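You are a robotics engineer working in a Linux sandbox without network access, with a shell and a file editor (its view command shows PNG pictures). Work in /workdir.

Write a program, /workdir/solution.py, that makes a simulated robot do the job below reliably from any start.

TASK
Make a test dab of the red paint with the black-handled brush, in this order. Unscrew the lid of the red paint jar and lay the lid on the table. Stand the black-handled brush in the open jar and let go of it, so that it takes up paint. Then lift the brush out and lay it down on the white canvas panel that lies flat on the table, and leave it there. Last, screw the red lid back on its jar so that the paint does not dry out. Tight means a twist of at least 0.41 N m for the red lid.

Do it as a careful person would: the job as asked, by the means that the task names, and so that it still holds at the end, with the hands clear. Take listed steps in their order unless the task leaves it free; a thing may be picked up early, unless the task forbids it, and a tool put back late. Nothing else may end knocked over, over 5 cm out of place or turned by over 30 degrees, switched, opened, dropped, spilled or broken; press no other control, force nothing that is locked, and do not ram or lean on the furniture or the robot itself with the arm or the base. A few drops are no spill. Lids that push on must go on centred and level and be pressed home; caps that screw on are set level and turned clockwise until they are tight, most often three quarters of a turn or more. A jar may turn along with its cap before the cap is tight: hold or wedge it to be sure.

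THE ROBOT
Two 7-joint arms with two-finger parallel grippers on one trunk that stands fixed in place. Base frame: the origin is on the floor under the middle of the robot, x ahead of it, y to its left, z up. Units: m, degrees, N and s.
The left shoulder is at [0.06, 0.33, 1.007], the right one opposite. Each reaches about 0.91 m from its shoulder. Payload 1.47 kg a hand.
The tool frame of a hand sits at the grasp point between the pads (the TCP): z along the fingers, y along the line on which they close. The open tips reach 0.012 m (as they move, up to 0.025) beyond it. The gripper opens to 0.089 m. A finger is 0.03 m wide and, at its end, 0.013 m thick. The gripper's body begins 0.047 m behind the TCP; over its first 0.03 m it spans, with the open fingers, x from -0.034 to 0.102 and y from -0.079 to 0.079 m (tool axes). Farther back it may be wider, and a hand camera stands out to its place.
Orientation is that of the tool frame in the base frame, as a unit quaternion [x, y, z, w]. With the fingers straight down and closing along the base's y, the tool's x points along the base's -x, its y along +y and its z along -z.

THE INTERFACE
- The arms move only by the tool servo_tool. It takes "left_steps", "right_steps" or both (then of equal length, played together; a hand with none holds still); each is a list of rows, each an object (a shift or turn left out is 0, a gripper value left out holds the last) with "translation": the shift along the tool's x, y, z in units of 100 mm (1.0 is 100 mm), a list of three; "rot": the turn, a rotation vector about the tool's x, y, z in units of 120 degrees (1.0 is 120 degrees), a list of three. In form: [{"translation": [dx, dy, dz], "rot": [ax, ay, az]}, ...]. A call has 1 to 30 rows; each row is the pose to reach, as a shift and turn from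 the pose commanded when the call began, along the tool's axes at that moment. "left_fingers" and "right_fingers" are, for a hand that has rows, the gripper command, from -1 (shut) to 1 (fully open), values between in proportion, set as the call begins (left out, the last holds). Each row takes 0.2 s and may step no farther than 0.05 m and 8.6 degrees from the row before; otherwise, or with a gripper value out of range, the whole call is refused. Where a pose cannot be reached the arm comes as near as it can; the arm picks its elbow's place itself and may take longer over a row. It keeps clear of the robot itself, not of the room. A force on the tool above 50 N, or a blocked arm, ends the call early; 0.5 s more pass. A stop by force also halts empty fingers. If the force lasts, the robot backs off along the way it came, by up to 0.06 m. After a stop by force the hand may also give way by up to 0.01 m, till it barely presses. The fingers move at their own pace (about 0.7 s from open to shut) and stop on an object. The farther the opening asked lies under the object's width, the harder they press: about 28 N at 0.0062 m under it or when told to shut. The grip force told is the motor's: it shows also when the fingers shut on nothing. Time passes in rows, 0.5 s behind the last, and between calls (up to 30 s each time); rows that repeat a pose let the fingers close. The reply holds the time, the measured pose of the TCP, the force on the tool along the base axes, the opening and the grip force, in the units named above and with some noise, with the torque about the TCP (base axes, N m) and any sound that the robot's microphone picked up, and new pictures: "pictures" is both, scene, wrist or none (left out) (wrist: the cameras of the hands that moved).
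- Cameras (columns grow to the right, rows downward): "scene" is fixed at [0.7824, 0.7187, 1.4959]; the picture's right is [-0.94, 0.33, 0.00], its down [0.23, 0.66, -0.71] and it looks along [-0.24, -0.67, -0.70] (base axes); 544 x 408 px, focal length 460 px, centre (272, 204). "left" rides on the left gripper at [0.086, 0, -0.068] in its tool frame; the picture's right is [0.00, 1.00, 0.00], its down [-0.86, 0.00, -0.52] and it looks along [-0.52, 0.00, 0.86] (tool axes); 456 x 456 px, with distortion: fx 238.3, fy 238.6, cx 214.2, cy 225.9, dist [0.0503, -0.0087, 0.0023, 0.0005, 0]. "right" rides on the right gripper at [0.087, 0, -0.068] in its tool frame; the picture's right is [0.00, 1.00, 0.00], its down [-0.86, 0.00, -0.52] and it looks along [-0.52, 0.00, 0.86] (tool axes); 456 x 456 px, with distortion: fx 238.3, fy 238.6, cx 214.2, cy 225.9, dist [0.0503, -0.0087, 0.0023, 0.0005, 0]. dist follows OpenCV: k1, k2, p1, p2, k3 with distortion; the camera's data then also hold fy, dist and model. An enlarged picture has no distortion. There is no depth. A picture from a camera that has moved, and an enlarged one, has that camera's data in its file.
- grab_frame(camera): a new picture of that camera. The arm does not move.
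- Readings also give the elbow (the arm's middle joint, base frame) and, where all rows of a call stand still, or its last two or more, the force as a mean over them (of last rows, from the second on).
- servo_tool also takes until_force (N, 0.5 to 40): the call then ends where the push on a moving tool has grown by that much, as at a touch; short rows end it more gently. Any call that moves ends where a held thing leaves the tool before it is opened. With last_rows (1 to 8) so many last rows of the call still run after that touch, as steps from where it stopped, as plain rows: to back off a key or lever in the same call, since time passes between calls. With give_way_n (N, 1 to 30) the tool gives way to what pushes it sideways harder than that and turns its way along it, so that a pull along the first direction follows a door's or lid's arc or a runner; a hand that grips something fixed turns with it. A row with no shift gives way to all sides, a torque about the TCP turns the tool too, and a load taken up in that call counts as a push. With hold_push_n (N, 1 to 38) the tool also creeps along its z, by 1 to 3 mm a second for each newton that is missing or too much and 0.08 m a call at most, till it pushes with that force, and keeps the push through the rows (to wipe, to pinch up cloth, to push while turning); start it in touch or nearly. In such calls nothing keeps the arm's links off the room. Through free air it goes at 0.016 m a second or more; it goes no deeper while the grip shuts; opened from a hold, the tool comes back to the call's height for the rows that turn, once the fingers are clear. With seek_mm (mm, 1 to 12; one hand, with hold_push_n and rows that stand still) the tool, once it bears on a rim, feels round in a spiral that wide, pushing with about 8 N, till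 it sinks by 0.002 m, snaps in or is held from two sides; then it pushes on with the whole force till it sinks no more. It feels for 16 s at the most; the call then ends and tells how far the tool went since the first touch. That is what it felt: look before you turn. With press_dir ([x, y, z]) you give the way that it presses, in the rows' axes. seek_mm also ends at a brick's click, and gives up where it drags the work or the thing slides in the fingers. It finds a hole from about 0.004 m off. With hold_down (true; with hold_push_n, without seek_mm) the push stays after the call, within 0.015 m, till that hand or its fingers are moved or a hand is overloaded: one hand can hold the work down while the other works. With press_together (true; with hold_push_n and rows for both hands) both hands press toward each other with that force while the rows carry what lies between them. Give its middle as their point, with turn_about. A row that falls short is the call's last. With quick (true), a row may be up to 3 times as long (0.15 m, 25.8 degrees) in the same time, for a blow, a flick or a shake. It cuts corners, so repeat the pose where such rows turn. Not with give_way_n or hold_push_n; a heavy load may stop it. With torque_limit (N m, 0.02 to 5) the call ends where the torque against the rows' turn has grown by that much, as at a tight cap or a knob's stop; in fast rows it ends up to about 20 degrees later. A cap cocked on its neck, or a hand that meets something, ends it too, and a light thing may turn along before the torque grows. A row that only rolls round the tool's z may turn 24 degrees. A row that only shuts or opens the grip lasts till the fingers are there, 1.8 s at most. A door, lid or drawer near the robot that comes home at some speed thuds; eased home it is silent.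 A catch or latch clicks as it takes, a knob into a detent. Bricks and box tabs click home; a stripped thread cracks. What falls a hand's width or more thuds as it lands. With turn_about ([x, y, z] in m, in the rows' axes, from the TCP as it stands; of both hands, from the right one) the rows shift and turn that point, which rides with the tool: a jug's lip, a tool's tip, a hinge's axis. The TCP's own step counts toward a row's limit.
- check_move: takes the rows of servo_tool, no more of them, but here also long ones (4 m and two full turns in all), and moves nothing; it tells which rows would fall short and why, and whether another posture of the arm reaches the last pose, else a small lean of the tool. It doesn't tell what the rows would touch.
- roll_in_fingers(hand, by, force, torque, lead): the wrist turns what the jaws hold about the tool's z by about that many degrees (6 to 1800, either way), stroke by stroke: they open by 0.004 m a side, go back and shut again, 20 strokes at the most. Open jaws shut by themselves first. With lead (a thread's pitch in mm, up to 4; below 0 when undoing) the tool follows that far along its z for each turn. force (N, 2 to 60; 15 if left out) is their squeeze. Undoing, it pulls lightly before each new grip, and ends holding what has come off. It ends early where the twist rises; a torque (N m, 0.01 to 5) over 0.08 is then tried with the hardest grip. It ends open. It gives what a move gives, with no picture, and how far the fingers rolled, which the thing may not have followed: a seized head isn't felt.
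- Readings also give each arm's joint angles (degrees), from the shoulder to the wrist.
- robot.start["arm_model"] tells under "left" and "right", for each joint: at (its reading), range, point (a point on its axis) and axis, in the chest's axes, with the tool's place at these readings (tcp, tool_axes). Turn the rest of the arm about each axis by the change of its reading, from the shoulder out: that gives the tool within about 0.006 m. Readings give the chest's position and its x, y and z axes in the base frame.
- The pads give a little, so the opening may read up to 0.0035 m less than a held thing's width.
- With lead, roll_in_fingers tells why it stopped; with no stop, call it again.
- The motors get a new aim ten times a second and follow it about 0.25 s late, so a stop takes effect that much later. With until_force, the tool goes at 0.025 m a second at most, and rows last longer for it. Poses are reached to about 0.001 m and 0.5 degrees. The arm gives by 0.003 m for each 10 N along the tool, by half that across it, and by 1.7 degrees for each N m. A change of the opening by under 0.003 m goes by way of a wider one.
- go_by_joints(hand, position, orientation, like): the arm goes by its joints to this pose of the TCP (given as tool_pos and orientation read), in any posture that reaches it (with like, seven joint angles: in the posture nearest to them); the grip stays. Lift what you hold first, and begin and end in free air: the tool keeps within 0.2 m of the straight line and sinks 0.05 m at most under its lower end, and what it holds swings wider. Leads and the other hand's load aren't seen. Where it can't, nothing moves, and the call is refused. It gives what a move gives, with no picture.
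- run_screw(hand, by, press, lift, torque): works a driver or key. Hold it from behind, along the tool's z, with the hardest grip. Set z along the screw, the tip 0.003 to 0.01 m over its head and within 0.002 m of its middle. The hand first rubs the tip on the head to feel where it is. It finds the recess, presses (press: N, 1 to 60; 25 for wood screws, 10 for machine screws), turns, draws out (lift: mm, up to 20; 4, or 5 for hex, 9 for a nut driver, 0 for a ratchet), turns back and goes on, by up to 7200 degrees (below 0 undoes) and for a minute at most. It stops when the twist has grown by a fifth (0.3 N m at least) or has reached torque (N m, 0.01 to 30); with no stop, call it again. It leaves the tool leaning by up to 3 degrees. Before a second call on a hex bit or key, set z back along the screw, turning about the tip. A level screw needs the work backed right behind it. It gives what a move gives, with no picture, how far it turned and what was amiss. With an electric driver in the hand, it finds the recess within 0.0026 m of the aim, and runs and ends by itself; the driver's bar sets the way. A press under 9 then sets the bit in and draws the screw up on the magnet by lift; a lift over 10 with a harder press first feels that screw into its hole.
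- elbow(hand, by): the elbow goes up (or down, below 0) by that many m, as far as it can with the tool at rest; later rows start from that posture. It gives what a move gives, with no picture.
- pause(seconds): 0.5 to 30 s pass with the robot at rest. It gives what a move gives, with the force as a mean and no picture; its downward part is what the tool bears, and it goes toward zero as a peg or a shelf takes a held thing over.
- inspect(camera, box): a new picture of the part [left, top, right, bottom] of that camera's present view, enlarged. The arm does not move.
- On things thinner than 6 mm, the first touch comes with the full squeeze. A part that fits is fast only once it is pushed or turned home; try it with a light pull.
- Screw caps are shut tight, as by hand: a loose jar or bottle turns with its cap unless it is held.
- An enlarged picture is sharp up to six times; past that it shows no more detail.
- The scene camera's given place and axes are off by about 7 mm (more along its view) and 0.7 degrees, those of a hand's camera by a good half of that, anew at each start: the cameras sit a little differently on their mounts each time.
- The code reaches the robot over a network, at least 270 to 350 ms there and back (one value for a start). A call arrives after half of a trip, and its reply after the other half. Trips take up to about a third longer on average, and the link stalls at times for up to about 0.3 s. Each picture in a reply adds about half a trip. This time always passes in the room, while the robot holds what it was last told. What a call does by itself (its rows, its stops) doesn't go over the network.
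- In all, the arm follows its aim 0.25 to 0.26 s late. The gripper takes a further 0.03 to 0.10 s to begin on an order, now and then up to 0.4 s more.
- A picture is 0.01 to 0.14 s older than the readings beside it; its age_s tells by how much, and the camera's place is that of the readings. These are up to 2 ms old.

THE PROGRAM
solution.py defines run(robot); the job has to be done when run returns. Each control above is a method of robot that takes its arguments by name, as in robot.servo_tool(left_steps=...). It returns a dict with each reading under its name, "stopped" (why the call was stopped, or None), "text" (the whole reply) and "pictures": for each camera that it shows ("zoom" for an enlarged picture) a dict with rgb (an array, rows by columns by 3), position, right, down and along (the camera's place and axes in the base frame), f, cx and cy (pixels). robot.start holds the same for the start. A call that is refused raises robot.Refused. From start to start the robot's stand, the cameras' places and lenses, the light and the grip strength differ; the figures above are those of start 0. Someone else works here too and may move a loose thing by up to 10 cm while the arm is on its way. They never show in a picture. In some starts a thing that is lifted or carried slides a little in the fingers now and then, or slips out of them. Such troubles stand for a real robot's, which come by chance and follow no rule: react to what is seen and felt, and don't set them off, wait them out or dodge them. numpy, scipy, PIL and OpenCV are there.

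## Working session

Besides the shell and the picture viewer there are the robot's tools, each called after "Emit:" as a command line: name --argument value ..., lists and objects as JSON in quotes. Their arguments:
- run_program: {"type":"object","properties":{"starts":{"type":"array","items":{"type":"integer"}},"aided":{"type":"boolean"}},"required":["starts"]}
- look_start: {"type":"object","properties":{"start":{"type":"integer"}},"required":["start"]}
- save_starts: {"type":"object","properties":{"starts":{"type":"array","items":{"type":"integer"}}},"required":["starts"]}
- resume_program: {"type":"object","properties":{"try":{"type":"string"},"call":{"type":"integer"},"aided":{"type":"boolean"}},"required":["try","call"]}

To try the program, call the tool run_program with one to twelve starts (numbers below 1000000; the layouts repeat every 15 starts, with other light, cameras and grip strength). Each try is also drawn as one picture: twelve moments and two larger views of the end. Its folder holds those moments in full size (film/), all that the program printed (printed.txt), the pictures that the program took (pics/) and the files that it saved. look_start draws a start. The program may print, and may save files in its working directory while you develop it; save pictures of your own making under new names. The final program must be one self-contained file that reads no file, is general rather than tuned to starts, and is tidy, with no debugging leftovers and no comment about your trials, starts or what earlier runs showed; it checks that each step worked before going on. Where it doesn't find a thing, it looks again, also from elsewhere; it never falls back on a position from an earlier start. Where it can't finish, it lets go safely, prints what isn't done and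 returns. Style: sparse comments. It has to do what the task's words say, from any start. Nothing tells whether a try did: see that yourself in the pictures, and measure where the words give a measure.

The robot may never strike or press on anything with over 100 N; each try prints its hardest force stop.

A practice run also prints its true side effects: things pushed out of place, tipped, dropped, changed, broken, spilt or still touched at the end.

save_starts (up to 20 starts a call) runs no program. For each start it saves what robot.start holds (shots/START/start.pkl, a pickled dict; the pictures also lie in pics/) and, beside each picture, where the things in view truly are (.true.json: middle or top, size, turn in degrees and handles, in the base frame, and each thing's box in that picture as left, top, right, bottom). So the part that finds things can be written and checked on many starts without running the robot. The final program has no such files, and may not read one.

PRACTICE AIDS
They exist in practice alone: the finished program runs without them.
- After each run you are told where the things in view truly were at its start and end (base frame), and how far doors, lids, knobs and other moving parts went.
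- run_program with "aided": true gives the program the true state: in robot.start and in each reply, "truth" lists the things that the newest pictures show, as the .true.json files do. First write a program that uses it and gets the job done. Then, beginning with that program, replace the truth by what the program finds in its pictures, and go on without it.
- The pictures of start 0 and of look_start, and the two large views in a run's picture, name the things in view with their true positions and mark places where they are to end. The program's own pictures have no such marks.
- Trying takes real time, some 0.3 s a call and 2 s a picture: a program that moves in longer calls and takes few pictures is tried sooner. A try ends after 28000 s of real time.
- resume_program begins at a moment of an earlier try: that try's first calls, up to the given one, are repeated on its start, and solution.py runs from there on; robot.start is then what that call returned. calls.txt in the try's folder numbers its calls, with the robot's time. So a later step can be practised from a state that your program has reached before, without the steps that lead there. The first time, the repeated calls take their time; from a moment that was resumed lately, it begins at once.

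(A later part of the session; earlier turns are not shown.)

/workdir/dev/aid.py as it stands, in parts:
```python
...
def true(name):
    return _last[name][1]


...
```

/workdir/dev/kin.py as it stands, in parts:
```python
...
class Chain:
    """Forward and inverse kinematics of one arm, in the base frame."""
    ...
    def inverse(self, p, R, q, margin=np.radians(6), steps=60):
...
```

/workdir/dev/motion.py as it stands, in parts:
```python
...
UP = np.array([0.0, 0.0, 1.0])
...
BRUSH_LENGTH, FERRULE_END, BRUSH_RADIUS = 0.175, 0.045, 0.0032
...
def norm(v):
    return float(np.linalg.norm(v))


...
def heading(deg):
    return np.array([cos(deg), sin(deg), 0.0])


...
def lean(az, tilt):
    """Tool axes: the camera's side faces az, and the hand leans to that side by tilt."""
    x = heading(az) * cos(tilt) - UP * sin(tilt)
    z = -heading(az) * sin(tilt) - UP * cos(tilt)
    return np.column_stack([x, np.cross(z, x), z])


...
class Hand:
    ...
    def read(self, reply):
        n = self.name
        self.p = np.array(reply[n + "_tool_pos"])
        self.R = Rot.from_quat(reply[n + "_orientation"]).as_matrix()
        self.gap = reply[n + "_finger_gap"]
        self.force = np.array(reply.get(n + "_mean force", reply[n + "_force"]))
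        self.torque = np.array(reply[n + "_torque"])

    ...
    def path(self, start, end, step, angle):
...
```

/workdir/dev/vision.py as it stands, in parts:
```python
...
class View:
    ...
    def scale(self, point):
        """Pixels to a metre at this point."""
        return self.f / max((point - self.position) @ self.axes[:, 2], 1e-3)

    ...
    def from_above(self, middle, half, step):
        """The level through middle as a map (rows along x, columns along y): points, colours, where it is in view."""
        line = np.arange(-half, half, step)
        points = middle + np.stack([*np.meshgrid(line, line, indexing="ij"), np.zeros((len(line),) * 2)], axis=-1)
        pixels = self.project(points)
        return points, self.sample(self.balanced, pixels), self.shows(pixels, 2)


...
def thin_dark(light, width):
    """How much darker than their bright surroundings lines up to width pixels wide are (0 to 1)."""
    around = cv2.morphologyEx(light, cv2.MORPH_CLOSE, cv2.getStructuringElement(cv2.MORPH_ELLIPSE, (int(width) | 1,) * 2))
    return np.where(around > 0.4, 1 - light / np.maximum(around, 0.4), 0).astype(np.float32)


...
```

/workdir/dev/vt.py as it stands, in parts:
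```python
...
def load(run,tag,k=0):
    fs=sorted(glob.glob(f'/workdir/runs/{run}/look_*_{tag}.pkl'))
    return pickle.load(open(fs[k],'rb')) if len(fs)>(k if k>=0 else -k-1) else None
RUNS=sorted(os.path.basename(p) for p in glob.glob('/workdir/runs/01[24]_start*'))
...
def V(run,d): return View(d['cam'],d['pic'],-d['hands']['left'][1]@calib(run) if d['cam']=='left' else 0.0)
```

View /workdir/tmp/a.png

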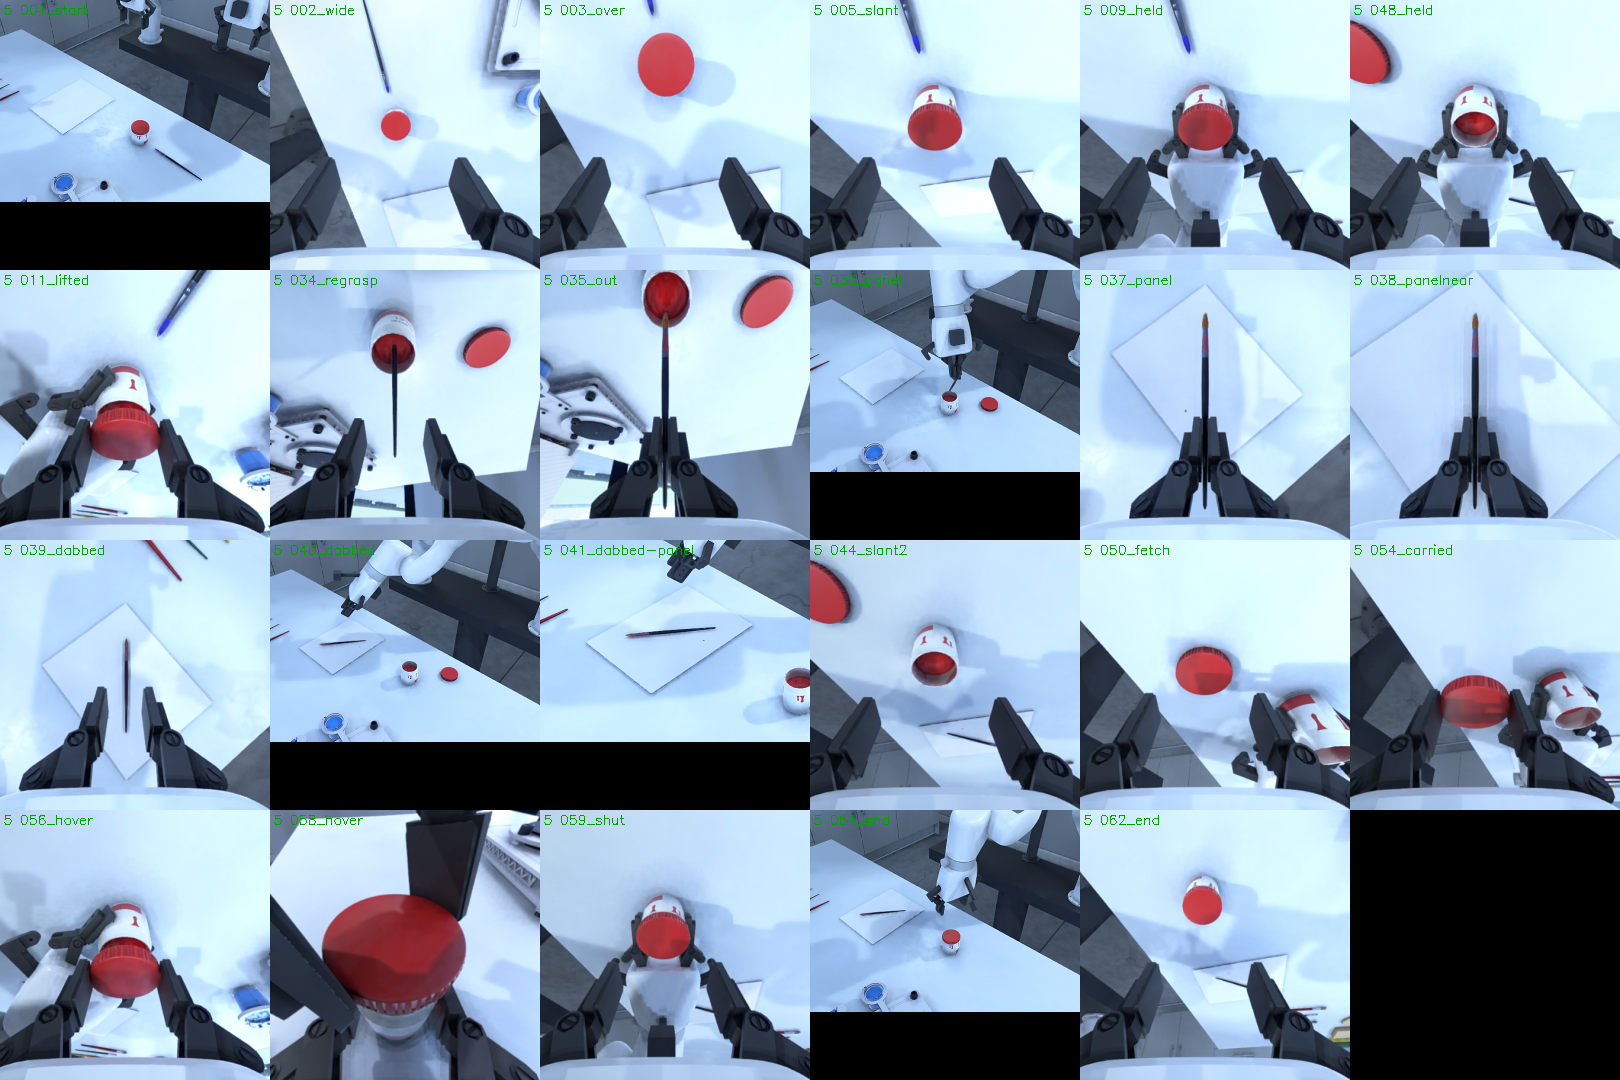

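```bash
cd /workdir && cat dev/kin.py dev/t1.py; python3 - <<'E'
import pickle,json,glob
for s in range(0,20):
    d=pickle.load(open(f'shots/{s}/start.pkl','rb'))
    t=json.load(open(glob.glob(f'shots/{s}/pics/*scene.true.json')[0]))
    t=t if isinstance(t,list) else t.get('things',t)
    print(s,d['chest position'],d['left_tool_pos'],d['right_tool_pos'],[round(x,2) for x in d['pictures']['scene']['position']],[(x['name'][:5],x['centre'],x['yaw']) for x in t if x['name'] in('jar of red paint','paint brush','small canvas panel')])
print(d.keys()); print(d['pictures']['left'].keys())
E
```

```text
import numpy as np
from scipy.spatial.transform import Rotation as Rot

UP = np.array([0.0, 0.0, 1.0])


def unit(v):
    v = np.asarray(v, float)
    return v / np.linalg.norm(v)


def heading(deg):
    return np.array([np.cos(np.radians(deg)), np.sin(np.radians(deg)), 0.0])


def turn(axis, deg):
    return Rot.from_rotvec(unit(axis) * np.radians(deg)).as_matrix()


def frame(x, z):
    z = unit(z)
    x = unit(np.asarray(x, float) - np.dot(x, z) * z)
    return np.column_stack([x, np.cross(z, x), z])


def rotvec(R):
    return Rot.from_matrix(R).as_rotvec()


class Chain:
    """Forward and inverse kinematics of one arm, in the base frame."""

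    def __init__(self, start, hand):
        m = start["arm_model"][hand]
        origin, axes = np.array(start["chest position"]), np.array(start["chest axes"]).T
        self.at = np.radians(m["at"])
        self.lo, self.hi = np.radians(m["range"]).T
        self.points = np.array(m["point"]) @ axes.T + origin
        self.axes = np.array([unit(axes @ a) for a in m["axis"]])
        self.tcp = axes @ m["tcp"] + origin
        self.tool = Rot.from_matrix(axes @ np.array(m["tool_axes"]).T).as_matrix()
        self.shoulder = self.points[0]
        self.skew = np.array([np.cross(np.eye(3), a) for a in self.axes])
        self.skew2 = self.skew @ self.skew

    def forward(self, q):
        d = q - self.at
        turns = np.eye(3) + np.sin(d)[:, None, None] * self.skew + (1 - np.cos(d))[:, None, None] * self.skew2
        R, t = np.eye(3), np.zeros(3)
        points, axes = np.empty((7, 3)), np.empty((7, 3))
        for i in range(7):
            points[i], axes[i] = R @ self.points[i] + t, R @ self.axes[i]
            R = R @ turns[i]
            t = points[i] - R @ self.points[i]
        return R @ self.tcp + t, R @ self.tool, points, axes

    def inverse(self, p, R, q, margin=np.radians(6), steps=60):
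        q = np.array(q, float)
        for _ in range(steps):
            tcp, tool, points, axes = self.forward(q)
            err = np.r_[p - tcp, 0.3 * rotvec(R @ tool.T)]
            size = np.linalg.norm(err)
            if size < 3e-4:
                return q
            J = np.vstack([np.cross(axes, tcp - points).T, 0.3 * axes.T])
            step = J.T @ np.linalg.solve(J @ J.T + 4e-4 * np.eye(6), err * min(1, 0.1 / size))
            q = np.clip(q + step, self.lo + margin, self.hi - margin)
        return None
import pickle, numpy as np, sys
sys.path.insert(0,'dev')
from kin import *
np.set_printoptions(precision=3,suppress=True,linewidth=200)
s=pickle.load(open('shots/0/start.pkl','rb'))
def ray(p,u,v):
    d=p['along']+p['right']*(u-p['cx'])/p['f']+p['down']*(v-p['cy'])/p['f']; return d
p=s['pictures']['left']
for u,v in [(100,188),(214,188),(400,188)]:
    d=ray(p,u,v); print(p['position']+d*(0.75-p['position'][2])/d[2])
C=Chain(s,'right'); rng=np.random.default_rng(0)
print(np.degrees(C.at), C.forward(C.at)[:2])
for y in (0.05,0.15):
  for psi in (0,20,35,55,75,90):
    z=heading(psi)*np.cos(np.radians(8))-UP*np.sin(np.radians(8))
    R=frame(UP,z); P=np.array([0.65,y,0.78])-0.008*heading(psi)
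    sols=[]
    for k in range(60):
        q=C.inverse(P,R,rng.uniform(C.lo,C.hi)*0.7 if k else C.at)
        if q is not None:
            f=C.forward(q); sols.append((f[2][4][2],q,f[2][3],f[2][4],k))
    print(y,psi,len(sols))
    if sols:
        if sols[0][4]==0: print('   seed',np.degrees(sols[0][1]).round(),sols[0][2],sols[0][3])
        sols=[x for x in sols if x[1][1]<np.radians(118) and abs(x[1][0])<np.radians(100) and abs(x[1][2])<np.radians(100)]
        sols.sort(key=lambda x:-x[0])
        for x in sols[:1]+sols[-1:]: print('   ',np.degrees(x[1]).round(),x[2],x[3])
0 [-0.0, -0.0001, 1.0071] [0.3882, 0.2525, 1.0527] [0.3831, -0.0806, 1.0875] [np.float64(0.78), np.float64(0.72), np.float64(1.5)] [('jar o', [0.65, 0.15, 0.781], -90.0), ('paint', [0.65, 0.3, 0.753], -90.0), ('small', [0.68, -0.16, 0.752], -90.0)]
1 [-0.0001, 0.0001, 1.0068] [0.4306, 0.1701, 1.024] [0.4367, -0.1532, 1.0618] [np.float64(1.17), np.float64(-0.47), np.float64(1.45)] [('jar o', [0.65, 0.05, 0.781], -90.0), ('paint', [0.65, 0.2, 0.753], -90.0), ('small', [0.68, -0.26, 0.752], -90.0)]
2 [0.0001, -0.0001, 1.0071] [0.4026, 0.2286, 1.0809] [0.4437, -0.1318, 1.0601] [np.float64(0.96), np.float64(-0.47), np.float64(1.57)] [('jar o', [0.65, 0.1, 0.781], -90.0), ('paint', [0.65, 0.25, 0.753], -90.0), ('small', [0.68, -0.21, 0.752], -90.0)]
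3 [0.0, 0.0001, 1.0071] [0.5099, 0.376, 1.0319] [0.3859, -0.0681, 1.0682] [np.float64(1.32), np.float64(0.16), np.float64(1.44)] [('jar o', [0.65, 0.15, 0.781], -90.0), ('paint', [0.65, 0.3, 0.753], -90.0), ('small', [0.68, -0.16, 0.752], -90.0)]
4 [0.0001, -0.0001, 1.0071] [0.4209, 0.1924, 1.044] [0.3595, -0.1556, 1.0996] [np.float64(0.94), np.float64(-0.53), np.float64(1.58)] [('jar o', [0.65, 0.05, 0.781], -90.0), ('paint', [0.65, 0.2, 0.753], -90.0), ('small', [0.68, -0.26, 0.752], -90.0)]
5 [-0.0, -0.0, 1.007] [0.3952, 0.2409, 1.0707] [0.4509, -0.1036, 1.0413] [np.float64(1.14), np.float64(0.49), np.float64(1.44)] [('jar o', [0.65, 0.1, 0.781], -90.0), ('paint', [0.65, 0.25, 0.753], -90.0), ('small', [0.68, -0.21, 0.752], -90.0)]
6 [0.0001, 0.0001, 1.007] [0.4036, 0.2264, 1.0443] [0.385, -0.072, 1.0554] [np.float64(0.83), np.float64(0.75), np.float64(1.44)] [('jar o', [0.65, 0.15, 0.781], -90.0), ('paint', [0.65, 0.3, 0.753], -90.0), ('small', [0.68, -0.16, 0.752], -90.0)]
7 [-0.0002, -0.0002, 1.007] [0.4384, 0.1484, 1.0536] [0.4194, -0.196, 1.0237] [np.float64(0.92), np.float64(-0.69), np.float64(1.93)] [('jar o', [0.65, 0.05, 0.781], -90.0), ('paint', [0.65, 0.2, 0.753], -90.0), ('small', [0.68, -0.26, 0.752], -90.0)]
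8 [-0.0001, -0.0, 1.007] [0.3871, 0.2535, 1.1224] [0.3748, -0.1137, 1.1109] [np.float64(1.32), np.float64(0.22), np.float64(1.4)] [('jar o', [0.65, 0.1, 0.781], -90.0), ('paint', [0.65, 0.25, 0.753], -90.0), ('small', [0.68, -0.21, 0.752], -90.0)]
9 [0.0, -0.0001, 1.007] [0.3857, 0.2553, 1.082] [0.4395, -0.1452, 1.0463] [np.float64(1.22), np.float64(-0.21), np.float64(1.5)] [('jar o', [0.65, 0.15, 0.781], -90.0), ('paint', [0.65, 0.3, 0.753], -90.0), ('small', [0.68, -0.16, 0.752], -90.0)]
10 [0.0001, -0.0002, 1.0069] [0.3672, 0.1363, 1.0978] [0.4442, -0.1299, 1.0499] [np.float64(0.93), np.float64(0.4), np.float64(1.63)] [('jar o', [0.65, 0.05, 0.781], -90.0), ('paint', [0.65, 0.2, 0.753], -90.0), ('small', [0.68, -0.26, 0.752], -90.0)]
11 [0.0, 0.0001, 1.007] [0.4025, 0.2286, 1.0788] [0.3751, -0.1124, 1.1237] [np.float64(1.02), np.float64(0.44), np.float64(1.58)] [('jar o', [0.65, 0.1, 0.781], -90.0), ('paint', [0.65, 0.25, 0.753], -90.0), ('small', [0.68, -0.21, 0.752], -90.0)]
12 [0.0001, 0.0001, 1.0072] [0.3384, 0.1969, 1.1186] [0.3647, -0.1432, 1.085] [np.float64(1.26), np.float64(-0.79), np.float64(1.59)] [('jar o', [0.65, 0.1, 0.781], -90.0), ('paint', [0.65, 0.25, 0.753], -90.0), ('small', [0.68, -0.21, 0.752], -90.0)]
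13 [-0.0001, 0.0001, 1.007] [0.3533, 0.169, 1.1326] [0.3788, -0.0987, 1.0832] [np.float64(0.88), np.float64(-0.56), np.float64(1.55)] [('jar o', [0.65, 0.1, 0.781], -90.0), ('paint', [0.65, 0.25, 0.753], -90.0), ('small', [0.68, -0.21, 0.752], -90.0)]
14 [0.0001, 0.0001, 1.0069] [0.4455, 0.2386, 1.0937] [0.3645, -0.1432, 1.1244] [np.float64(1.09), np.float64(-0.66), np.float64(1.84)] [('jar o', [0.65, 0.1, 0.781], -90.0), ('paint', [0.65, 0.25, 0.753], -90.0), ('small', [0.68, -0.21, 0.752], -90.0)]
15 [-0.0001, -0.0, 1.0071] [0.399, 0.2961, 1.1225] [0.4519, -0.0998, 1.0536] [np.float64(0.91), np.float64(-0.34), np.float64(1.66)] [('jar o', [0.65, 0.15, 0.781], -90.0), ('paint', [0.65, 0.3, 0.753], -90.0), ('small', [0.68, -0.16, 0.752], -90.0)]
16 [-0.0, -0.0, 1.007] [0.4292, 0.1731, 1.0562] [0.4282, -0.1756, 1.0787] [np.float64(1.12), np.float64(-0.33), np.float64(1.59)] [('jar o', [0.65, 0.05, 0.781], -90.0), ('paint', [0.65, 0.2, 0.753], -90.0), ('small', [0.68, -0.26, 0.752], -90.0)]
17 [0.0, -0.0001, 1.0069] [0.3429, 0.189, 1.1329] [0.3834, -0.0792, 1.0611] [np.float64(0.61), np.float64(0.71), np.float64(1.49)] [('jar o', [0.65, 0.1, 0.781], -90.0), ('paint', [0.65, 0.25, 0.753], -90.0), ('small', [0.68, -0.21, 0.752], -90.0)]
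18 [-0.0001, 0.0001, 1.0069] [0.3674, 0.2811, 1.1113] [0.3742, -0.1161, 1.1045] [np.float64(0.75), np.float64(0.72), np.float64(1.51)] [('jar o', [0.65, 0.15, 0.781], -90.0), ('paint', [0.65, 0.3, 0.753], -90.0), ('small', [0.68, -0.16, 0.752], -90.0)]
19 [0.0001, -0.0001, 1.0068] [0.3423, 0.1907, 1.122] [0.4287, -0.1745, 1.0736] [np.float64(0.94), np.float64(0.87), np.float64(1.7)] [('jar o', [0.65, 0.05, 0.781], -90.0), ('paint', [0.65, 0.2, 0.753], -90.0), ('small', [0.68, -0.26, 0.752], -90.0)]
dict_keys(['stopped', 'text', 'clock', 'left_tool_pos', 'left_orientation', 'left_force', 'left_torque', 'left_finger_gap', 'left_grip_force', 'left_joint angles', 'left_elbow', 'right_tool_pos', 'right_orientation', 'right_force', 'right_torque', 'right_finger_gap', 'right_grip_force', 'right_joint angles', 'right_elbow', 'chest position', 'chest axes', 'pictures', 'arm_model'])
dict_keys(['position', 'right', 'down', 'along', 'f', 'cx', 'cy', 'fy', 'dist', 'model', 'age_s', 'rgb'])
```

```bash
cd /workdir && grep -v "^ *T " runs/014_start5/printed.txt | cut -c1-190 | sed -n 1,75p
```

```text
== survey
[6.2] l [0.6503, 0.0998, 0.9904] az=75,-15 gap=0.0887 g=0.1 F=[0.1, -0.5, -0.1] Tz=-0.01 q=[38, 38, -19, 62, -4, 84, 98]  
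[8.7] l [0.6287, 0.0212, 0.8902] az=75,-10 gap=0.0887 g=0.1 F=[-0.1, 0.0, 0.2] Tz=0.0 q=[41, 43, -15, 69, 0, 72, 105]  
[11.8] l [0.651, 0.103, 0.8746] az=75,10 gap=0.0887 g=0.1 F=[-0.9, -0.9, 0.5] Tz=0.02 q=[24, 37, -9, 82, 17, 63, 84]  
== unscrew
[16.4] r [0.6139, -0.0356, 0.9508] az=75,-71 gap=0.089 g=0.1 F=[0.6, -1.2, 0.4] Tz=-0.01 q=[31, 22, -21, 113, 99, 64, -130]  
[18.7] r [0.6298, 0.022, 0.8005] az=75,-71 gap=0.089 g=0.1 F=[0.1, -0.8, -0.1] Tz=-0.01 q=[31, 45, -16, 102, 113, 64, -143]  
[21.0] r [0.6292, 0.0216, 0.7803] az=75,-71 gap=0.089 g=0.0 F=[-0.1, -1.2, 0.0] Tz=0.03 q=[30, 48, -15, 101, 114, 64, -144]  
[24.7] r [0.6466, 0.0891, 0.7804] az=75,-71 gap=0.089 g=0.1 F=[-0.8, 0.7, -0.1] Tz=-0.01 q=[34, 54, -12, 90, 117, 58, -140]  
[25.8] r [0.6479, 0.0894, 0.7806] az=75,-71 gap=0.089 g=0.1 F=[-0.3, -0.2, 0.2] Tz=-0.01 q=[34, 54, -12, 90, 117, 58, -140]  
[26.9] r [0.647, 0.0906, 0.7805] az=75,-71 gap=0.089 g=0.0 F=[0.3, 0.6, 0.3] Tz=0.0 q=[34, 54, -12, 90, 117, 57, -140]  
[28.0] r [0.6471, 0.0904, 0.7804] az=75,-71 gap=0.089 g=0.1 F=[0.5, -0.2, 0.8] Tz=0.03 q=[34, 54, -12, 90, 117, 57, -140]  
[30.0] r [0.648, 0.0899, 0.7807] az=75,-71 gap=0.0544 g=28.1 F=[0.1, 0.3, 0.0] Tz=0.02 q=[34, 54, -12, 90, 117, 58, -140]  
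[33.5] l [0.6535, 0.1014, 0.8493] az=30,10 gap=0.0719 g=0.1 F=[0.3, 0.3, -0.5] Tz=0.0 q=[19, 45, -1, 70, 9, 72, 45]  
[35.4] l [0.6539, 0.1013, 0.825] az=30,10 gap=0.0719 g=0.0 F=[0.8, 0.4, 0.5] Tz=-0.01 q=[19, 47, -1, 71, 9, 69, 45]  
[37.3] l [0.6538, 0.1015, 0.8256] az=30,10 gap=0.0575 g=27.8 F=[-0.4, 0.5, 0.3] Tz=0.02 q=[19, 47, -1, 71, 9, 69, 45]  
[38.8] l [0.6529, 0.1007, 0.8256] az=36,10 gap=0.0575 g=27.8 F=[-1.6, -0.4, 1.6] Tz=-0.49 q=[20, 46, -2, 72, 10, 68, 49]  
[40.3] l [0.6521, 0.1005, 0.8256] az=42,10 gap=0.0575 g=27.2 F=[0.3, -2.2, 1.8] Tz=-0.58 q=[20, 45, -3, 74, 12, 66, 54]  
[41.8] l [0.6521, 0.1001, 0.8257] az=48,10 gap=0.0575 g=28.0 F=[-1.9, -2.1, -0.8] Tz=-0.73 q=[20, 44, -4, 76, 13, 65, 58]  
[43.3] l [0.6516, 0.1008, 0.8258] az=54,10 gap=0.0575 g=28.0 F=[-2.7, -3.3, 1.9] Tz=-0.69 q=[21, 43, -4, 78, 14, 63, 63]  
[44.8] l [0.6518, 0.1012, 0.8258] az=60,10 gap=0.0575 g=27.9 F=[-1.2, -2.9, 1.6] Tz=-0.5 q=[22, 42, -5, 80, 16, 61, 69]  
[47.4] l [0.6488, 0.101, 0.8264] az=120,10 gap=0.0575 g=27.7 F=[-3.3, -4.1, 2.0] Tz=-0.11 q=[34, 36, -17, 94, 24, 46, 124]  
[49.7] l [0.6487, 0.1013, 0.8264] az=120,10 gap=0.0724 g=0.1 F=[-0.0, -0.8, -0.2] Tz=0.0 q=[34, 36, -17, 94, 24, 46, 124]  
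[53.0] l [0.6535, 0.1014, 0.8253] az=30,10 gap=0.0724 g=0.0 F=[0.1, -0.6, -0.3] Tz=0.03 q=[19, 47, -1, 71, 9, 69, 45]  
[55.1] l [0.6541, 0.1007, 0.8268] az=30,10 gap=0.0569 g=27.9 F=[1.4, -1.4, 0.9] Tz=0.04 q=[19, 47, -1, 71, 9, 69, 45]  
[58.4] l [0.6481, 0.1008, 0.8274] az=120,10 gap=0.0569 g=27.9 F=[-4.0, -1.2, 2.8] Tz=-0.08 q=[33, 36, -17, 94, 23, 46, 125]  
[60.5] l [0.6473, 0.1015, 0.8273] az=120,10 gap=0.0724 g=0.1 F=[0.0, -0.1, 0.2] Tz=0.0 q=[33, 36, -17, 94, 23, 46, 125]  
[63.8] l [0.6534, 0.1014, 0.8259] az=30,10 gap=0.0724 g=0.1 F=[0.7, 0.5, 1.0] Tz=0.0 q=[19, 47, 0, 71, 8, 69, 45]  
[65.6] l [0.6542, 0.1011, 0.8273] az=30,10 gap=0.0574 g=27.3 F=[1.5, -1.2, 0.8] Tz=0.02 q=[19, 47, 0, 71, 8, 69, 45]  
[68.9] l [0.6478, 0.1016, 0.8282] az=120,10 gap=0.0574 g=28.2 F=[-3.1, -0.4, 4.1] Tz=-0.08 q=[33, 36, -16, 94, 23, 46, 125]  
[71.3] l [0.6482, 0.103, 0.8318] az=120,10 gap=0.0574 g=27.6 F=[-2.5, -1.2, -5.6] Tz=-0.02 q=[33, 36, -17, 94, 22, 46, 125]  
  pull [-2.52, -1.16, -5.55] [2.67, 0.85, 3.81] 0.0036 [-0.0014, 0.0005, 0.0044]
[72.4] l [0.6485, 0.101, 0.8282] az=120,10 gap=0.0574 g=27.3 F=[-3.8, -1.2, 0.3] Tz=-0.04 q=[33, 36, -16, 94, 23, 46, 125]  
[74.1] l [0.6483, 0.101, 0.8286] az=120,10 gap=0.0722 g=0.0 F=[-0.6, -0.2, -0.1] Tz=-0.03 q=[33, 36, -16, 94, 23, 46, 125]  
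[77.4] l [0.6534, 0.1018, 0.8272] az=30,10 gap=0.0722 g=0.1 F=[-0.5, 0.2, -0.6] Tz=-0.02 q=[18, 46, 0, 71, 8, 69, 45]  
[79.3] l [0.654, 0.1009, 0.8288] az=30,10 gap=0.0573 g=27.8 F=[1.3, -1.3, 1.2] Tz=0.03 q=[18, 46, 0, 71, 8, 69, 45]  
[82.7] l [0.6478, 0.1019, 0.829] az=120,10 gap=0.0573 g=28.0 F=[-2.6, -1.1, 2.1] Tz=-0.02 q=[33, 36, -16, 94, 22, 46, 125]  
[84.9] l [0.6482, 0.1023, 0.8348] az=120,10 gap=0.0573 g=27.8 F=[-2.5, -1.3, -1.0] Tz=0.01 q=[33, 35, -16, 94, 22, 47, 125]  
  pull [-2.52, -1.32, -1.03] [2.45, 1.1, 0.62] 0.0001 [-0.0014, -0.0002, 0.0066]
[86.3] l [0.649, 0.1024, 0.8486] az=120,10 gap=0.0573 g=27.1 F=[-0.4, -0.1, -0.8] Tz=0.0 q=[33, 34, -17, 93, 22, 48, 126]  
== lay_lid
[90.4] l [0.547, 0.1931, 0.8486] az=75,10 gap=0.0573 g=28.1 F=[1.4, 0.0, 0.0] Tz=0.01 q=[23, 16, -11, 118, 18, 48, 75]  
[91.7] l [0.5473, 0.1928, 0.7836] az=75,10 gap=0.0573 g=28.2 F=[-0.1, -0.5, 0.4] Tz=0.0 q=[22, 24, -9, 119, 22, 40, 71]  
  lid in hand [-0.0027, 0.0002, 0.0184]
[95.0] l [0.5473, 0.1921, 0.7741] az=75,10 gap=0.0573 g=27.6 F=[-0.4, -0.2, 0.1] Tz=0.0 q=[22, 25, -9, 119, 23, 39, 71] row 6 (left hand): the force on the tool changed by as much as was ask
  lid touch [0.0006, -0.0003, 0.0019]
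[96.2] l [0.5467, 0.193, 0.7742] az=75,10 gap=0.0724 g=0.1 F=[0.1, 1.0, -0.2] Tz=-0.01 q=[22, 25, -9, 119, 23, 39, 70]  
[97.6] l [0.5452, 0.1916, 0.8224] az=75,10 gap=0.0724 g=0.1 F=[0.8, 0.0, 0.3] Tz=-0.01 q=[23, 19, -11, 119, 19, 45, 74]  
[100.0] l [0.5436, 0.1929, 0.8804] az=75,10 gap=0.0724 g=0.0 F=[0.1, -0.2, 0.1] Tz=-0.01 q=[23, 13, -12, 116, 16, 53, 77]  
[101.5] r [0.6478, 0.0899, 0.7806] az=75,-71 gap=0.0885 g=0.0 F=[0.1, -0.2, 0.1] Tz=0.0 q=[34, 54, -12, 90, 117, 58, -140]  
[103.5] r [0.6301, 0.0227, 0.7848] az=75,-71 gap=0.0885 g=0.0 F=[-0.2, -0.1, -0.1] Tz=-0.01 q=[30, 47, -14, 101, 114, 63, -144]  
[105.8] r [0.6153, -0.0367, 0.9542] az=75,-71 gap=0.0885 g=0.1 F=[0.0, 0.7, 0.0] Tz=-0.01 q=[28, 22, -18, 113, 98, 62, -130]  
[108.7] r [0.4041, -0.4909, 1.0498] az=90,0 gap=0.0885 g=0.1 F=[-0.7, 0.2, -0.6] Tz=-0.04 q=[-22, -19, -3, 123, -1, 76, -114]  
== pick_brush
[113.8] l [0.6316, 0.2633, 0.904] az=-61,-15 gap=0.0502 g=0.0 F=[0.1, -1.3, -0.5] Tz=-0.02 q=[-1, 18, 4, 107, 15, 48, -68]  
[115.7] l [0.6499, 0.2787, 0.9092] az=-90,-20 gap=0.0502 g=0.1 F=[0.3, -0.5, -0.4] Tz=-0.03 q=[-10, 27, 9, 92, 18, 63, -100]  
[118.1] l [0.6497, 0.2801, 0.819] az=-90,-20 gap=0.0502 g=0.1 F=[0.5, 0.4, -0.6] Tz=0.0 q=[-10, 34, 10, 97, 18, 52, -103]  
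[120.9] l [0.6497, 0.2791, 0.788] az=-90,-20 gap=0.0303 g=0.1 F=[0.9, -0.3, 0.3] Tz=0.02 q=[-8, 37, 8, 98, 20, 48, -105]  
[123.3] l [0.65, 0.2787, 0.7784] az=-90,-20 gap=0.0303 g=0.0 F=[0.5, -0.5, 0.8] Tz=-0.03 q=[-8, 38, 8, 98, 20, 47, -106] row 7 (left hand): the force on the tool changed by as much as was as
  touch [0.0, -0.0001, 0.0001]
[124.3] l [0.65, 0.2787, 0.7784] az=-90,-20 gap=0.0303 g=0.0 F=[0.0, -0.8, -0.3] Tz=0.02 q=[-8, 38, 8, 98, 20, 47, -106]  
[125.8] l [0.65, 0.2788, 0.7786] az=-90,-20 gap=0.0053 g=26.3 F=[-0.0, -0.3, 0.5] Tz=-0.01 q=[-8, 38, 8, 98, 20, 47, -106]  
[128.6] l [0.6501, 0.2792, 0.8283] az=-90,-20 gap=0.0053 g=26.5 F=[0.3, 0.6, 0.2] Tz=0.03 q=[-8, 33, 8, 96, 19, 53, -103]  
== stand_brush
  in hand [0.1008, -0.0015, 0.0646] [-0.9354, 0.0047, -0.3536]
[130.6] l [0.6511, 0.2799, 0.8987] az=-90,-20 gap=0.0053 g=26.6 F=[0.1, 0.0, -0.5] Tz=0.01 q=[-9, 28, 9, 93, 18, 61, -100]  
[133.7] l [0.6925, 0.1729, 0.9598] az=-120,40 gap=0.0053 g=26.6 F=[-0.9, -0.4, 0.2] Tz=0.02 q=[28, 34, -2, 79, -41, 70, -78]  
  in hand [0.1025, -0.0011, 0.0605] [-0.9493, 0.0068, -0.3142]
[137.2] l [0.6695, 0.1329, 0.943] az=-120,40 gap=0.0053 g=27.0 F=[-0.9, -0.1, -0.6] Tz=-0.03 q=[32, 35, -1, 80, -42, 72, -73]  
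[142.0] l [0.6601, 0.1172, 0.8764] az=-120,40 gap=0.0053 g=26.3 F=[-1.2, -0.2, -0.5] Tz=0.0 q=[33, 39, -1, 83, -43, 67, -67]  
[144.8] l [0.6587, 0.1165, 0.8634] az=-120,40 gap=0.0053 g=26.3 F=[-0.2, -0.6, -0.5] Tz=0.01 q=[33, 40, -1, 84, -44, 66, -66] row 10 (left hand): the force on the tool changed by as much as 
  tip [-0.0103, -0.015, 0.0014]
[146.2] l [0.6596, 0.1155, 0.8637] az=-120,40 gap=0.0302 g=0.1 F=[-0.3, 0.2, -0.5] Tz=0.02 q=[33, 40, -1, 83, -44, 66, -66]  
[147.5] l [0.6405, 0.0831, 0.9094] az=-120,40 gap=0.0302 g=0.1 F=[-0.4, -0.1, -0.5] Tz=-0.02 q=[36, 38, 0, 80, -42, 73, -67]  
[150.3] l [0.6404, 0.083, 0.9093] az=-120,40 gap=0.0302 g=0.1 F=[-0.0, 0.1, 0.1] Tz=0.05 q=[36, 38, 0, 80, -42, 73, -67]  
```

```bash
cd /workdir && cat > tmp/reach.py <<'E'
import pickle, numpy as np, sys
sys.path.insert(0,'dev')
import kin
exec(open('dev/motion.py').read())
s=pickle.load(open('shots/0/start.pkl','rb'))
CL,CR=kin.Chain(s,'left'),kin.Chain(s,'right')
print(np.degrees([CL.lo,CL.hi]).round(), np.degrees([CR.lo,CR.hi]).round())
def ok(C,p,az,tilt,q):
    r=C.inverse(p,lean(az,tilt),np.radians(q),margin=np.radians(3),steps=120)
    return r is not None
for name,f in {
 'left turn 75':lambda j:all(ok(CL,j+0.10*UP+0.003*heading(a),a,10,[24,40,-9,82,17,63,a+10]) for a in (30,75,120)),
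 'left turn 90':lambda j:all(ok(CL,j+0.10*UP+0.003*heading(a),a,10,[24,40,-9,82,17,63,a+10]) for a in (45,90,135)),
 'left look 75':lambda j:ok(CL,j+0.125*UP+0.003*heading(75),75,10,[24,40,-9,82,17,63,85]),
 'left over':lambda j:ok(CL,j+0.14*UP-0.08*heading(75),75,-10,[41,43,-15,69,0,72,105]),
 'left wide':lambda j:ok(CL,j+0.24*UP,75,-15,[41,43,-15,69,0,72,105]),
 'right 75':lambda j:all(ok(CR,j+0.03*UP-k*heading(75),75,-71,[34,54,-12,90,117,58,-140]) for k in (0.01,0.08)),
 'right 90':lambda j:all(ok(CR,j+0.03*UP-k*heading(90),90,-71,[34,54,-12,90,117,58,-140]) for k in (0.01,0.08)),
 'right 60':lambda j:all(ok(CR,j+0.03*UP-k*heading(60),60,-71,[34,54,-12,90,117,58,-140]) for k in (0.01,0.08)),
 'stand60':lambda j:ok(CL,j+0.21*UP+0.085*heading(60),-120,40,[28,34,-2,79,-41,70,-78]),
 'regrasp60':lambda j:ok(CL,j+0.18*UP+0.06*heading(60),-120,16,[28,34,-2,79,-41,70,-78]),
 }.items():
    print(name)
    for x in (0.55,0.6,0.65,0.7,0.75):
        print('  ',x,' '.join('#' if f(np.array([x,y,0.75])) else '.' for y in np.arange(-0.05,0.26,0.025)))
E
python3 tmp/reach.py
```

```text
[[-175. -116. -175.   -3. -175.  -95. -175.]
 [ 175.  118.  175.  181.  175.  178.  175.]] [[-175. -116. -175.   -3. -175.  -95. -175.]
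 [ 175.  118.  175.  181.  175.  178.  175.]]
left turn 75
   0.55 # # # # # # # # # # # # #
   0.6 # # # # # # # # # # # # #
   0.65 . # # # # # # # # # # # #
   0.7 . . . . . . # # # # # # #
   0.75 . . . . . . . . . . . . .
left turn 90
   0.55 # # # # # # # # # # # # #
   0.6 # # # # # # # # # # # # #
   0.65 # # # # # # # # # # # # #
   0.7 . . . . # # # # # # # # #
   0.75 . . . . . . . . . . . . .
left look 75
   0.55 # # # # # # # # # # # # #
   0.6 # # # # # # # # # # # # #
   0.65 # # # # # # # # # # # # #
   0.7 . . # # # # # # # # # # #
   0.75 . . . . . . . . # # # # #
left over
   0.55 # # # # # # # # # # # # #
   0.6 . # # # # # # # # # # # #
   0.65 . . . # # # # # # # # # #
   0.7 . . . . . . # # # # # # #
   0.75 . . . . . . . . . . # # #
left wide
   0.55 # # # # # # # # # # # # #
   0.6 . # # # # # # # # # # # #
   0.65 . . . # # # # # # # # # #
   0.7 . . . . . . . # # # # # #
   0.75 . . . . . . . . . . . . .
right 75
   0.55 # # # # # # # # # # # # #
   0.6 # # # # # # # # # # # # #
   0.65 # # # # # # # # # # # # #
   0.7 # # # # # # # # # # # # #
   0.75 # # # # # # # # # # . . .
right 90
   0.55 # # # # # # # # # # # # #
   0.6 # # # # # # # # # # # # #
   0.65 # # # # # # # # # # # # #
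   0.7 # # # # # # # # # # . . .
   0.75 # # # # # . . . . . . . .
right 60
   0.55 # # # # # # # # # # # # #
   0.6 # # # # # # # # # # # # #
   0.65 # # # # # # # # # # # # #
   0.7 # # # # # # # # # # # # #
   0.75 # # # # # # # # # # # . .
stand60
   0.55 # # # # # # # # # # # # #
   0.6 # # # # # # # # # # # # #
   0.65 . # # # # # # # # # # # #
   0.7 . . . # # # # # # # # # #
   0.75 . . . . . . . # # # # # #
regrasp60
   0.55 # # # # # # # # # # # # #
   0.6 # # # # # # # # # # # # #
   0.65 # # # # # # # # # # # # #
   0.7 . . . . # # # # # # # # #
   0.75 . . . . . . . . . # # # #
```

```bash
cd /workdir && tail -n 12 runs/014_start*/printed.txt | grep -v "^\[" | cut -c1-220 | grep -v "^ *T \|twist" | head -90
```

```text
==> runs/014_start1/printed.txt <==
  tip [-0.0086, -0.0146, 0.0027]
== take_brush
TROUBLE the left hand did not arrive (out of reach)

==> runs/014_start10/printed.txt <==

==> runs/014_start11/printed.txt <==

==> runs/014_start12/printed.txt <==

==> runs/014_start13/printed.txt <==

==> runs/014_start2/printed.txt <==

==> runs/014_start4/printed.txt <==
  tip [-0.0088, -0.0146, 0.0033]
== take_brush
TROUBLE the left hand did not arrive (out of reach)

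==> runs/014_start5/printed.txt <==

==> runs/014_start6/printed.txt <==

==> runs/014_start7/printed.txt <==

==> runs/014_start8/printed.txt <==

==> runs/014_start9/printed.txt <==
```

```bash
cd /workdir && cat > tmp/t1.py <<'E'
exec(open('/workdir/dev/vt.py').read())
def lines(view, near, half=0.3):
    step = max(0.001, 0.7 / view.scale(near))
    points, colours, seen = view.from_above(near, half, step)
    shade = np.dstack([thin_dark(np.ascontiguousarray(colours[..., c]), 0.02 / step) for c in range(3)]) * seen[..., None]
    dark = shade.max(axis=2)
    labels, count = ndimage.label(dark > 0.33, np.ones((3, 3)))
    out=[]
    for label, box in enumerate(ndimage.find_objects(labels), 1):
        part = labels[box] == label
        if part.sum() * step ** 2 < 3e-4:
            continue
        spots, shades, weights = points[box][part], shade[box][part], dark[box][part] ** 3
        centre = np.average(spots, axis=0, weights=weights)
        spreads, axes = np.linalg.eigh(np.cov(spots[:, :2].T, aweights=weights))
        way = np.r_[axes[:, 1], 0]
        along = (spots - centre) @ way
        length = np.ptp(along)
        if not 0.8 * BRUSH_LENGTH < length < 1.12 * BRUSH_LENGTH or spreads[0] > 0.004 ** 2:
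            continue
        centre, along = centre + way * (along.max() + along.min()) / 2, along - (along.max() + along.min()) / 2
        def tint(zone):
            s=shades[zone]; return np.ptp(s.mean(axis=0))/s.mean()
        handle, front, back = (tint(z) for z in (np.abs(along) < 0.035, along > length / 2 - 0.016, along < 0.016 - length / 2))
        out.append((centre,way,length,handle,front,back,shades[np.abs(along)<0.035].mean(axis=0)))
    return out
for tag,k in (('start',0),('wide',0),('brushnear',0),('dabbed',0),('dabbed',1),('dabbed-panel',0)):
  print('==',tag,k)
  own=[];oth=[]
  for run in RUNS:
    d=load(run,tag,k)
    if d is None: continue
    t=d['truth']['paint brush']; c=np.array(t['centre']); tipdir=heading(t['yaw'])
    v=V(run,d); got=False
    for centre,way,length,handle,front,back,m in lines(v,c if tag!='start' else np.array([0.7,-0.1,0.753]),0.3 if tag!='start' else 0.55):
        if way@tipdir<0: front,back=back,front
        if norm(centre-c)<0.04: own.append((length,handle,front,back)); got=True
        else: oth.append((length,handle))
    if not got: print('miss',run)
  print('own len',np.round([o[0] for o in own],3)); print(' handle',np.round([o[1] for o in own],2)); print(' tip',np.round([o[2] for o in own],2)); print(' end',np.round([o[3] for o in own],2)); print('other',np.sort(np.round([o[1] for o in oth],2)))
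E
python3 tmp/t1.py
```

```text
== start 0
miss 014_start7
own len [0.173 0.159 0.172 0.17  0.166 0.152 0.165 0.169 0.177 0.175 0.17  0.168]
 handle [0.29 0.15 0.15 0.11 0.13 0.08 0.13 0.08 0.13 0.13 0.11 0.12]
 tip [0.94 0.85 0.69 0.5  0.79 0.24 0.4  0.43 0.76 0.74 0.65 0.69]
 end [0.28 0.22 0.22 0.19 0.19 0.16 0.17 0.08 0.17 0.15 0.14 0.17]
other [0.18 0.26 0.32 0.35 0.38 0.44 0.45]
== wide 0
own len [0.176 0.174 0.169 0.172 0.173 0.176 0.17  0.172 0.171 0.166 0.177 0.177 0.174]
 handle [0.13 0.12 0.16 0.23 0.07 0.07 0.12 0.16 0.2  0.13 0.25 0.13 0.16]
 tip [0.64 0.68 0.78 0.94 0.54 0.63 0.76 0.73 0.8  0.74 1.06 0.69 0.73]
 end [0.21 0.2  0.24 0.31 0.13 0.13 0.19 0.23 0.27 0.21 0.23 0.19 0.24]
other []
== brushnear 0
own len [0.175 0.174 0.174 0.173 0.173 0.173 0.172 0.174 0.173 0.173 0.175 0.174 0.175]
 handle [0.05 0.07 0.06 0.12 0.06 0.06 0.06 0.05 0.09 0.07 0.08 0.09 0.06]
 tip [0.66 0.81 0.77 1.03 0.72 0.78 0.75 0.88 0.9  0.64 0.84 0.83 0.76]
 end [0.12 0.18 0.15 0.3  0.15 0.15 0.13 0.15 0.26 0.14 0.2  0.19 0.14]
other []
== dabbed 0
own len [0.174 0.173 0.174 0.173 0.174 0.173 0.174 0.173 0.174 0.173 0.174]
 handle [0.07 0.09 0.09 0.06 0.08 0.05 0.08 0.08 0.12 0.08 0.07]
 tip [0.3  0.33 0.37 0.36 0.28 0.35 0.3  0.27 0.29 0.35 0.32]
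 end [0.1  0.09 0.13 0.07 0.09 0.07 0.11 0.09 0.12 0.09 0.08]
other [0.25 0.64 0.65 0.67 0.68 0.69 0.69 0.7  0.71]
== dabbed 1
miss 014_start7
own len [0.171 0.172 0.171 0.169 0.169 0.168 0.177 0.174 0.167 0.17 ]
 handle [0.26 0.13 0.11 0.09 0.06 0.12 0.15 0.13 0.08 0.09]
 tip [0.24 0.13 0.15 0.23 0.21 0.23 0.22 0.11 0.24 0.34]
 end [0.25 0.2  0.15 0.16 0.1  0.16 0.18 0.15 0.12 0.15]
other [0.31 0.33 0.44 0.48 0.5 ]
== dabbed-panel 0
miss 014_start7
own len [0.175 0.175 0.173 0.171 0.171 0.171 0.177 0.177 0.17  0.171]
 handle [0.2  0.11 0.09 0.09 0.09 0.08 0.13 0.13 0.08 0.09]
 tip [0.18 0.27 0.27 0.38 0.32 0.38 0.31 0.23 0.3  0.41]
 end [0.23 0.12 0.1  0.13 0.09 0.11 0.15 0.14 0.12 0.12]
other [0.12 0.23 0.32 0.33 0.45]
```

```bash
cd /workdir && cat > tmp/t2.py <<'E'
exec(open('/workdir/tmp/t1.py').read().split("for tag,k in")[0])
for tag,k in (('start',0),('wide',0),('brushnear',0),('dabbed',0),('dabbed',1),('dabbed-panel',0),('end',0)):
  own=[];oth=[]
  for run in RUNS:
    d=load(run,tag,k)
    if d is None: continue
    t=d['truth']['paint brush']; c=np.array(t['centre'])
    if t['tilt']>10: continue
    v=V(run,d)
    for centre,way,length,handle,front,back,m in lines(v,c if d['cam']=='left' else np.array([0.7,-0.1,0.753]),0.45 if d['cam']=='left' else 0.55):
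        f=(np.array([m[0]-m[1],m[2]-m[1]])/m.mean()).round(2).tolist()
        (own if norm(centre-c)<0.04 else oth).append(f)
  own=np.array(own); print('==',tag,k,'own',own.min(axis=0),own.max(axis=0),'\n   others',sorted(oth))
E
python3 tmp/t2.py
```

```text
== start 0 own [ 0.   -0.19] [ 0.1  -0.07] 
   others [[-0.44999998807907104, -0.05000000074505806], [-0.4399999976158142, -0.09000000357627869], [-0.3499999940395355, -0.11999999731779099], [-0.25999999046325684, -0.17000000178813934], [-0.09000000357627869, 0.30000001192092896], [0.10000000149011612, -0.07999999821186066], [0.1899999976158142, -0.12999999523162842]]
== wide 0 own [ 0.01 -0.18] [ 0.07 -0.06] 
   others []
== brushnear 0 own [ 0.  -0.1] [ 0.03 -0.05] 
   others []
== dabbed 0 own [ 0.  -0.1] [ 0.03 -0.05] 
   others [[-0.7099999785423279, -0.05999999865889549], [-0.699999988079071, -0.07999999821186066], [-0.6899999976158142, -0.07000000029802322], [-0.6899999976158142, -0.05999999865889549], [-0.6800000071525574, -0.05999999865889549], [-0.6700000166893005, -0.05000000074505806], [-0.6499999761581421, -0.07999999821186066], [-0.6399999856948853, -0.07999999821186066], [0.25, 0.05000000074505806]]
== dabbed 1 own [ 0.01 -0.18] [ 0.09 -0.05] 
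   others [[-0.49000000953674316, -0.05000000074505806], [-0.47999998927116394, -0.07999999821186066], [-0.4300000071525574, -0.10999999940395355], [-0.3100000023841858, -0.15000000596046448], [-0.11999999731779099, 0.3700000047683716], [0.09000000357627869, -0.05999999865889549], [0.20999999344348907, -0.11999999731779099]]
== dabbed-panel 0 own [ 0.01 -0.16] [ 0.04 -0.07] 
   others [[-0.4399999976158142, -0.10000000149011612], [-0.14000000059604645, 0.8600000143051147], [0.0, -0.12999999523162842], [0.05000000074505806, -0.27000001072883606], [0.23000000417232513, 0.0]]
== end 0 own [ 0.01 -0.09] [ 0.05 -0.04] 
   others [[-0.46000000834465027, -0.07000000029802322], [-0.46000000834465027, -0.05000000074505806], [-0.3700000047683716, -0.09000000357627869], [-0.27000001072883606, -0.1599999964237213], [-0.11999999731779099, 0.3799999952316284], [0.09000000357627869, -0.07000000029802322], [0.20000000298023224, -0.11999999731779099]]
```

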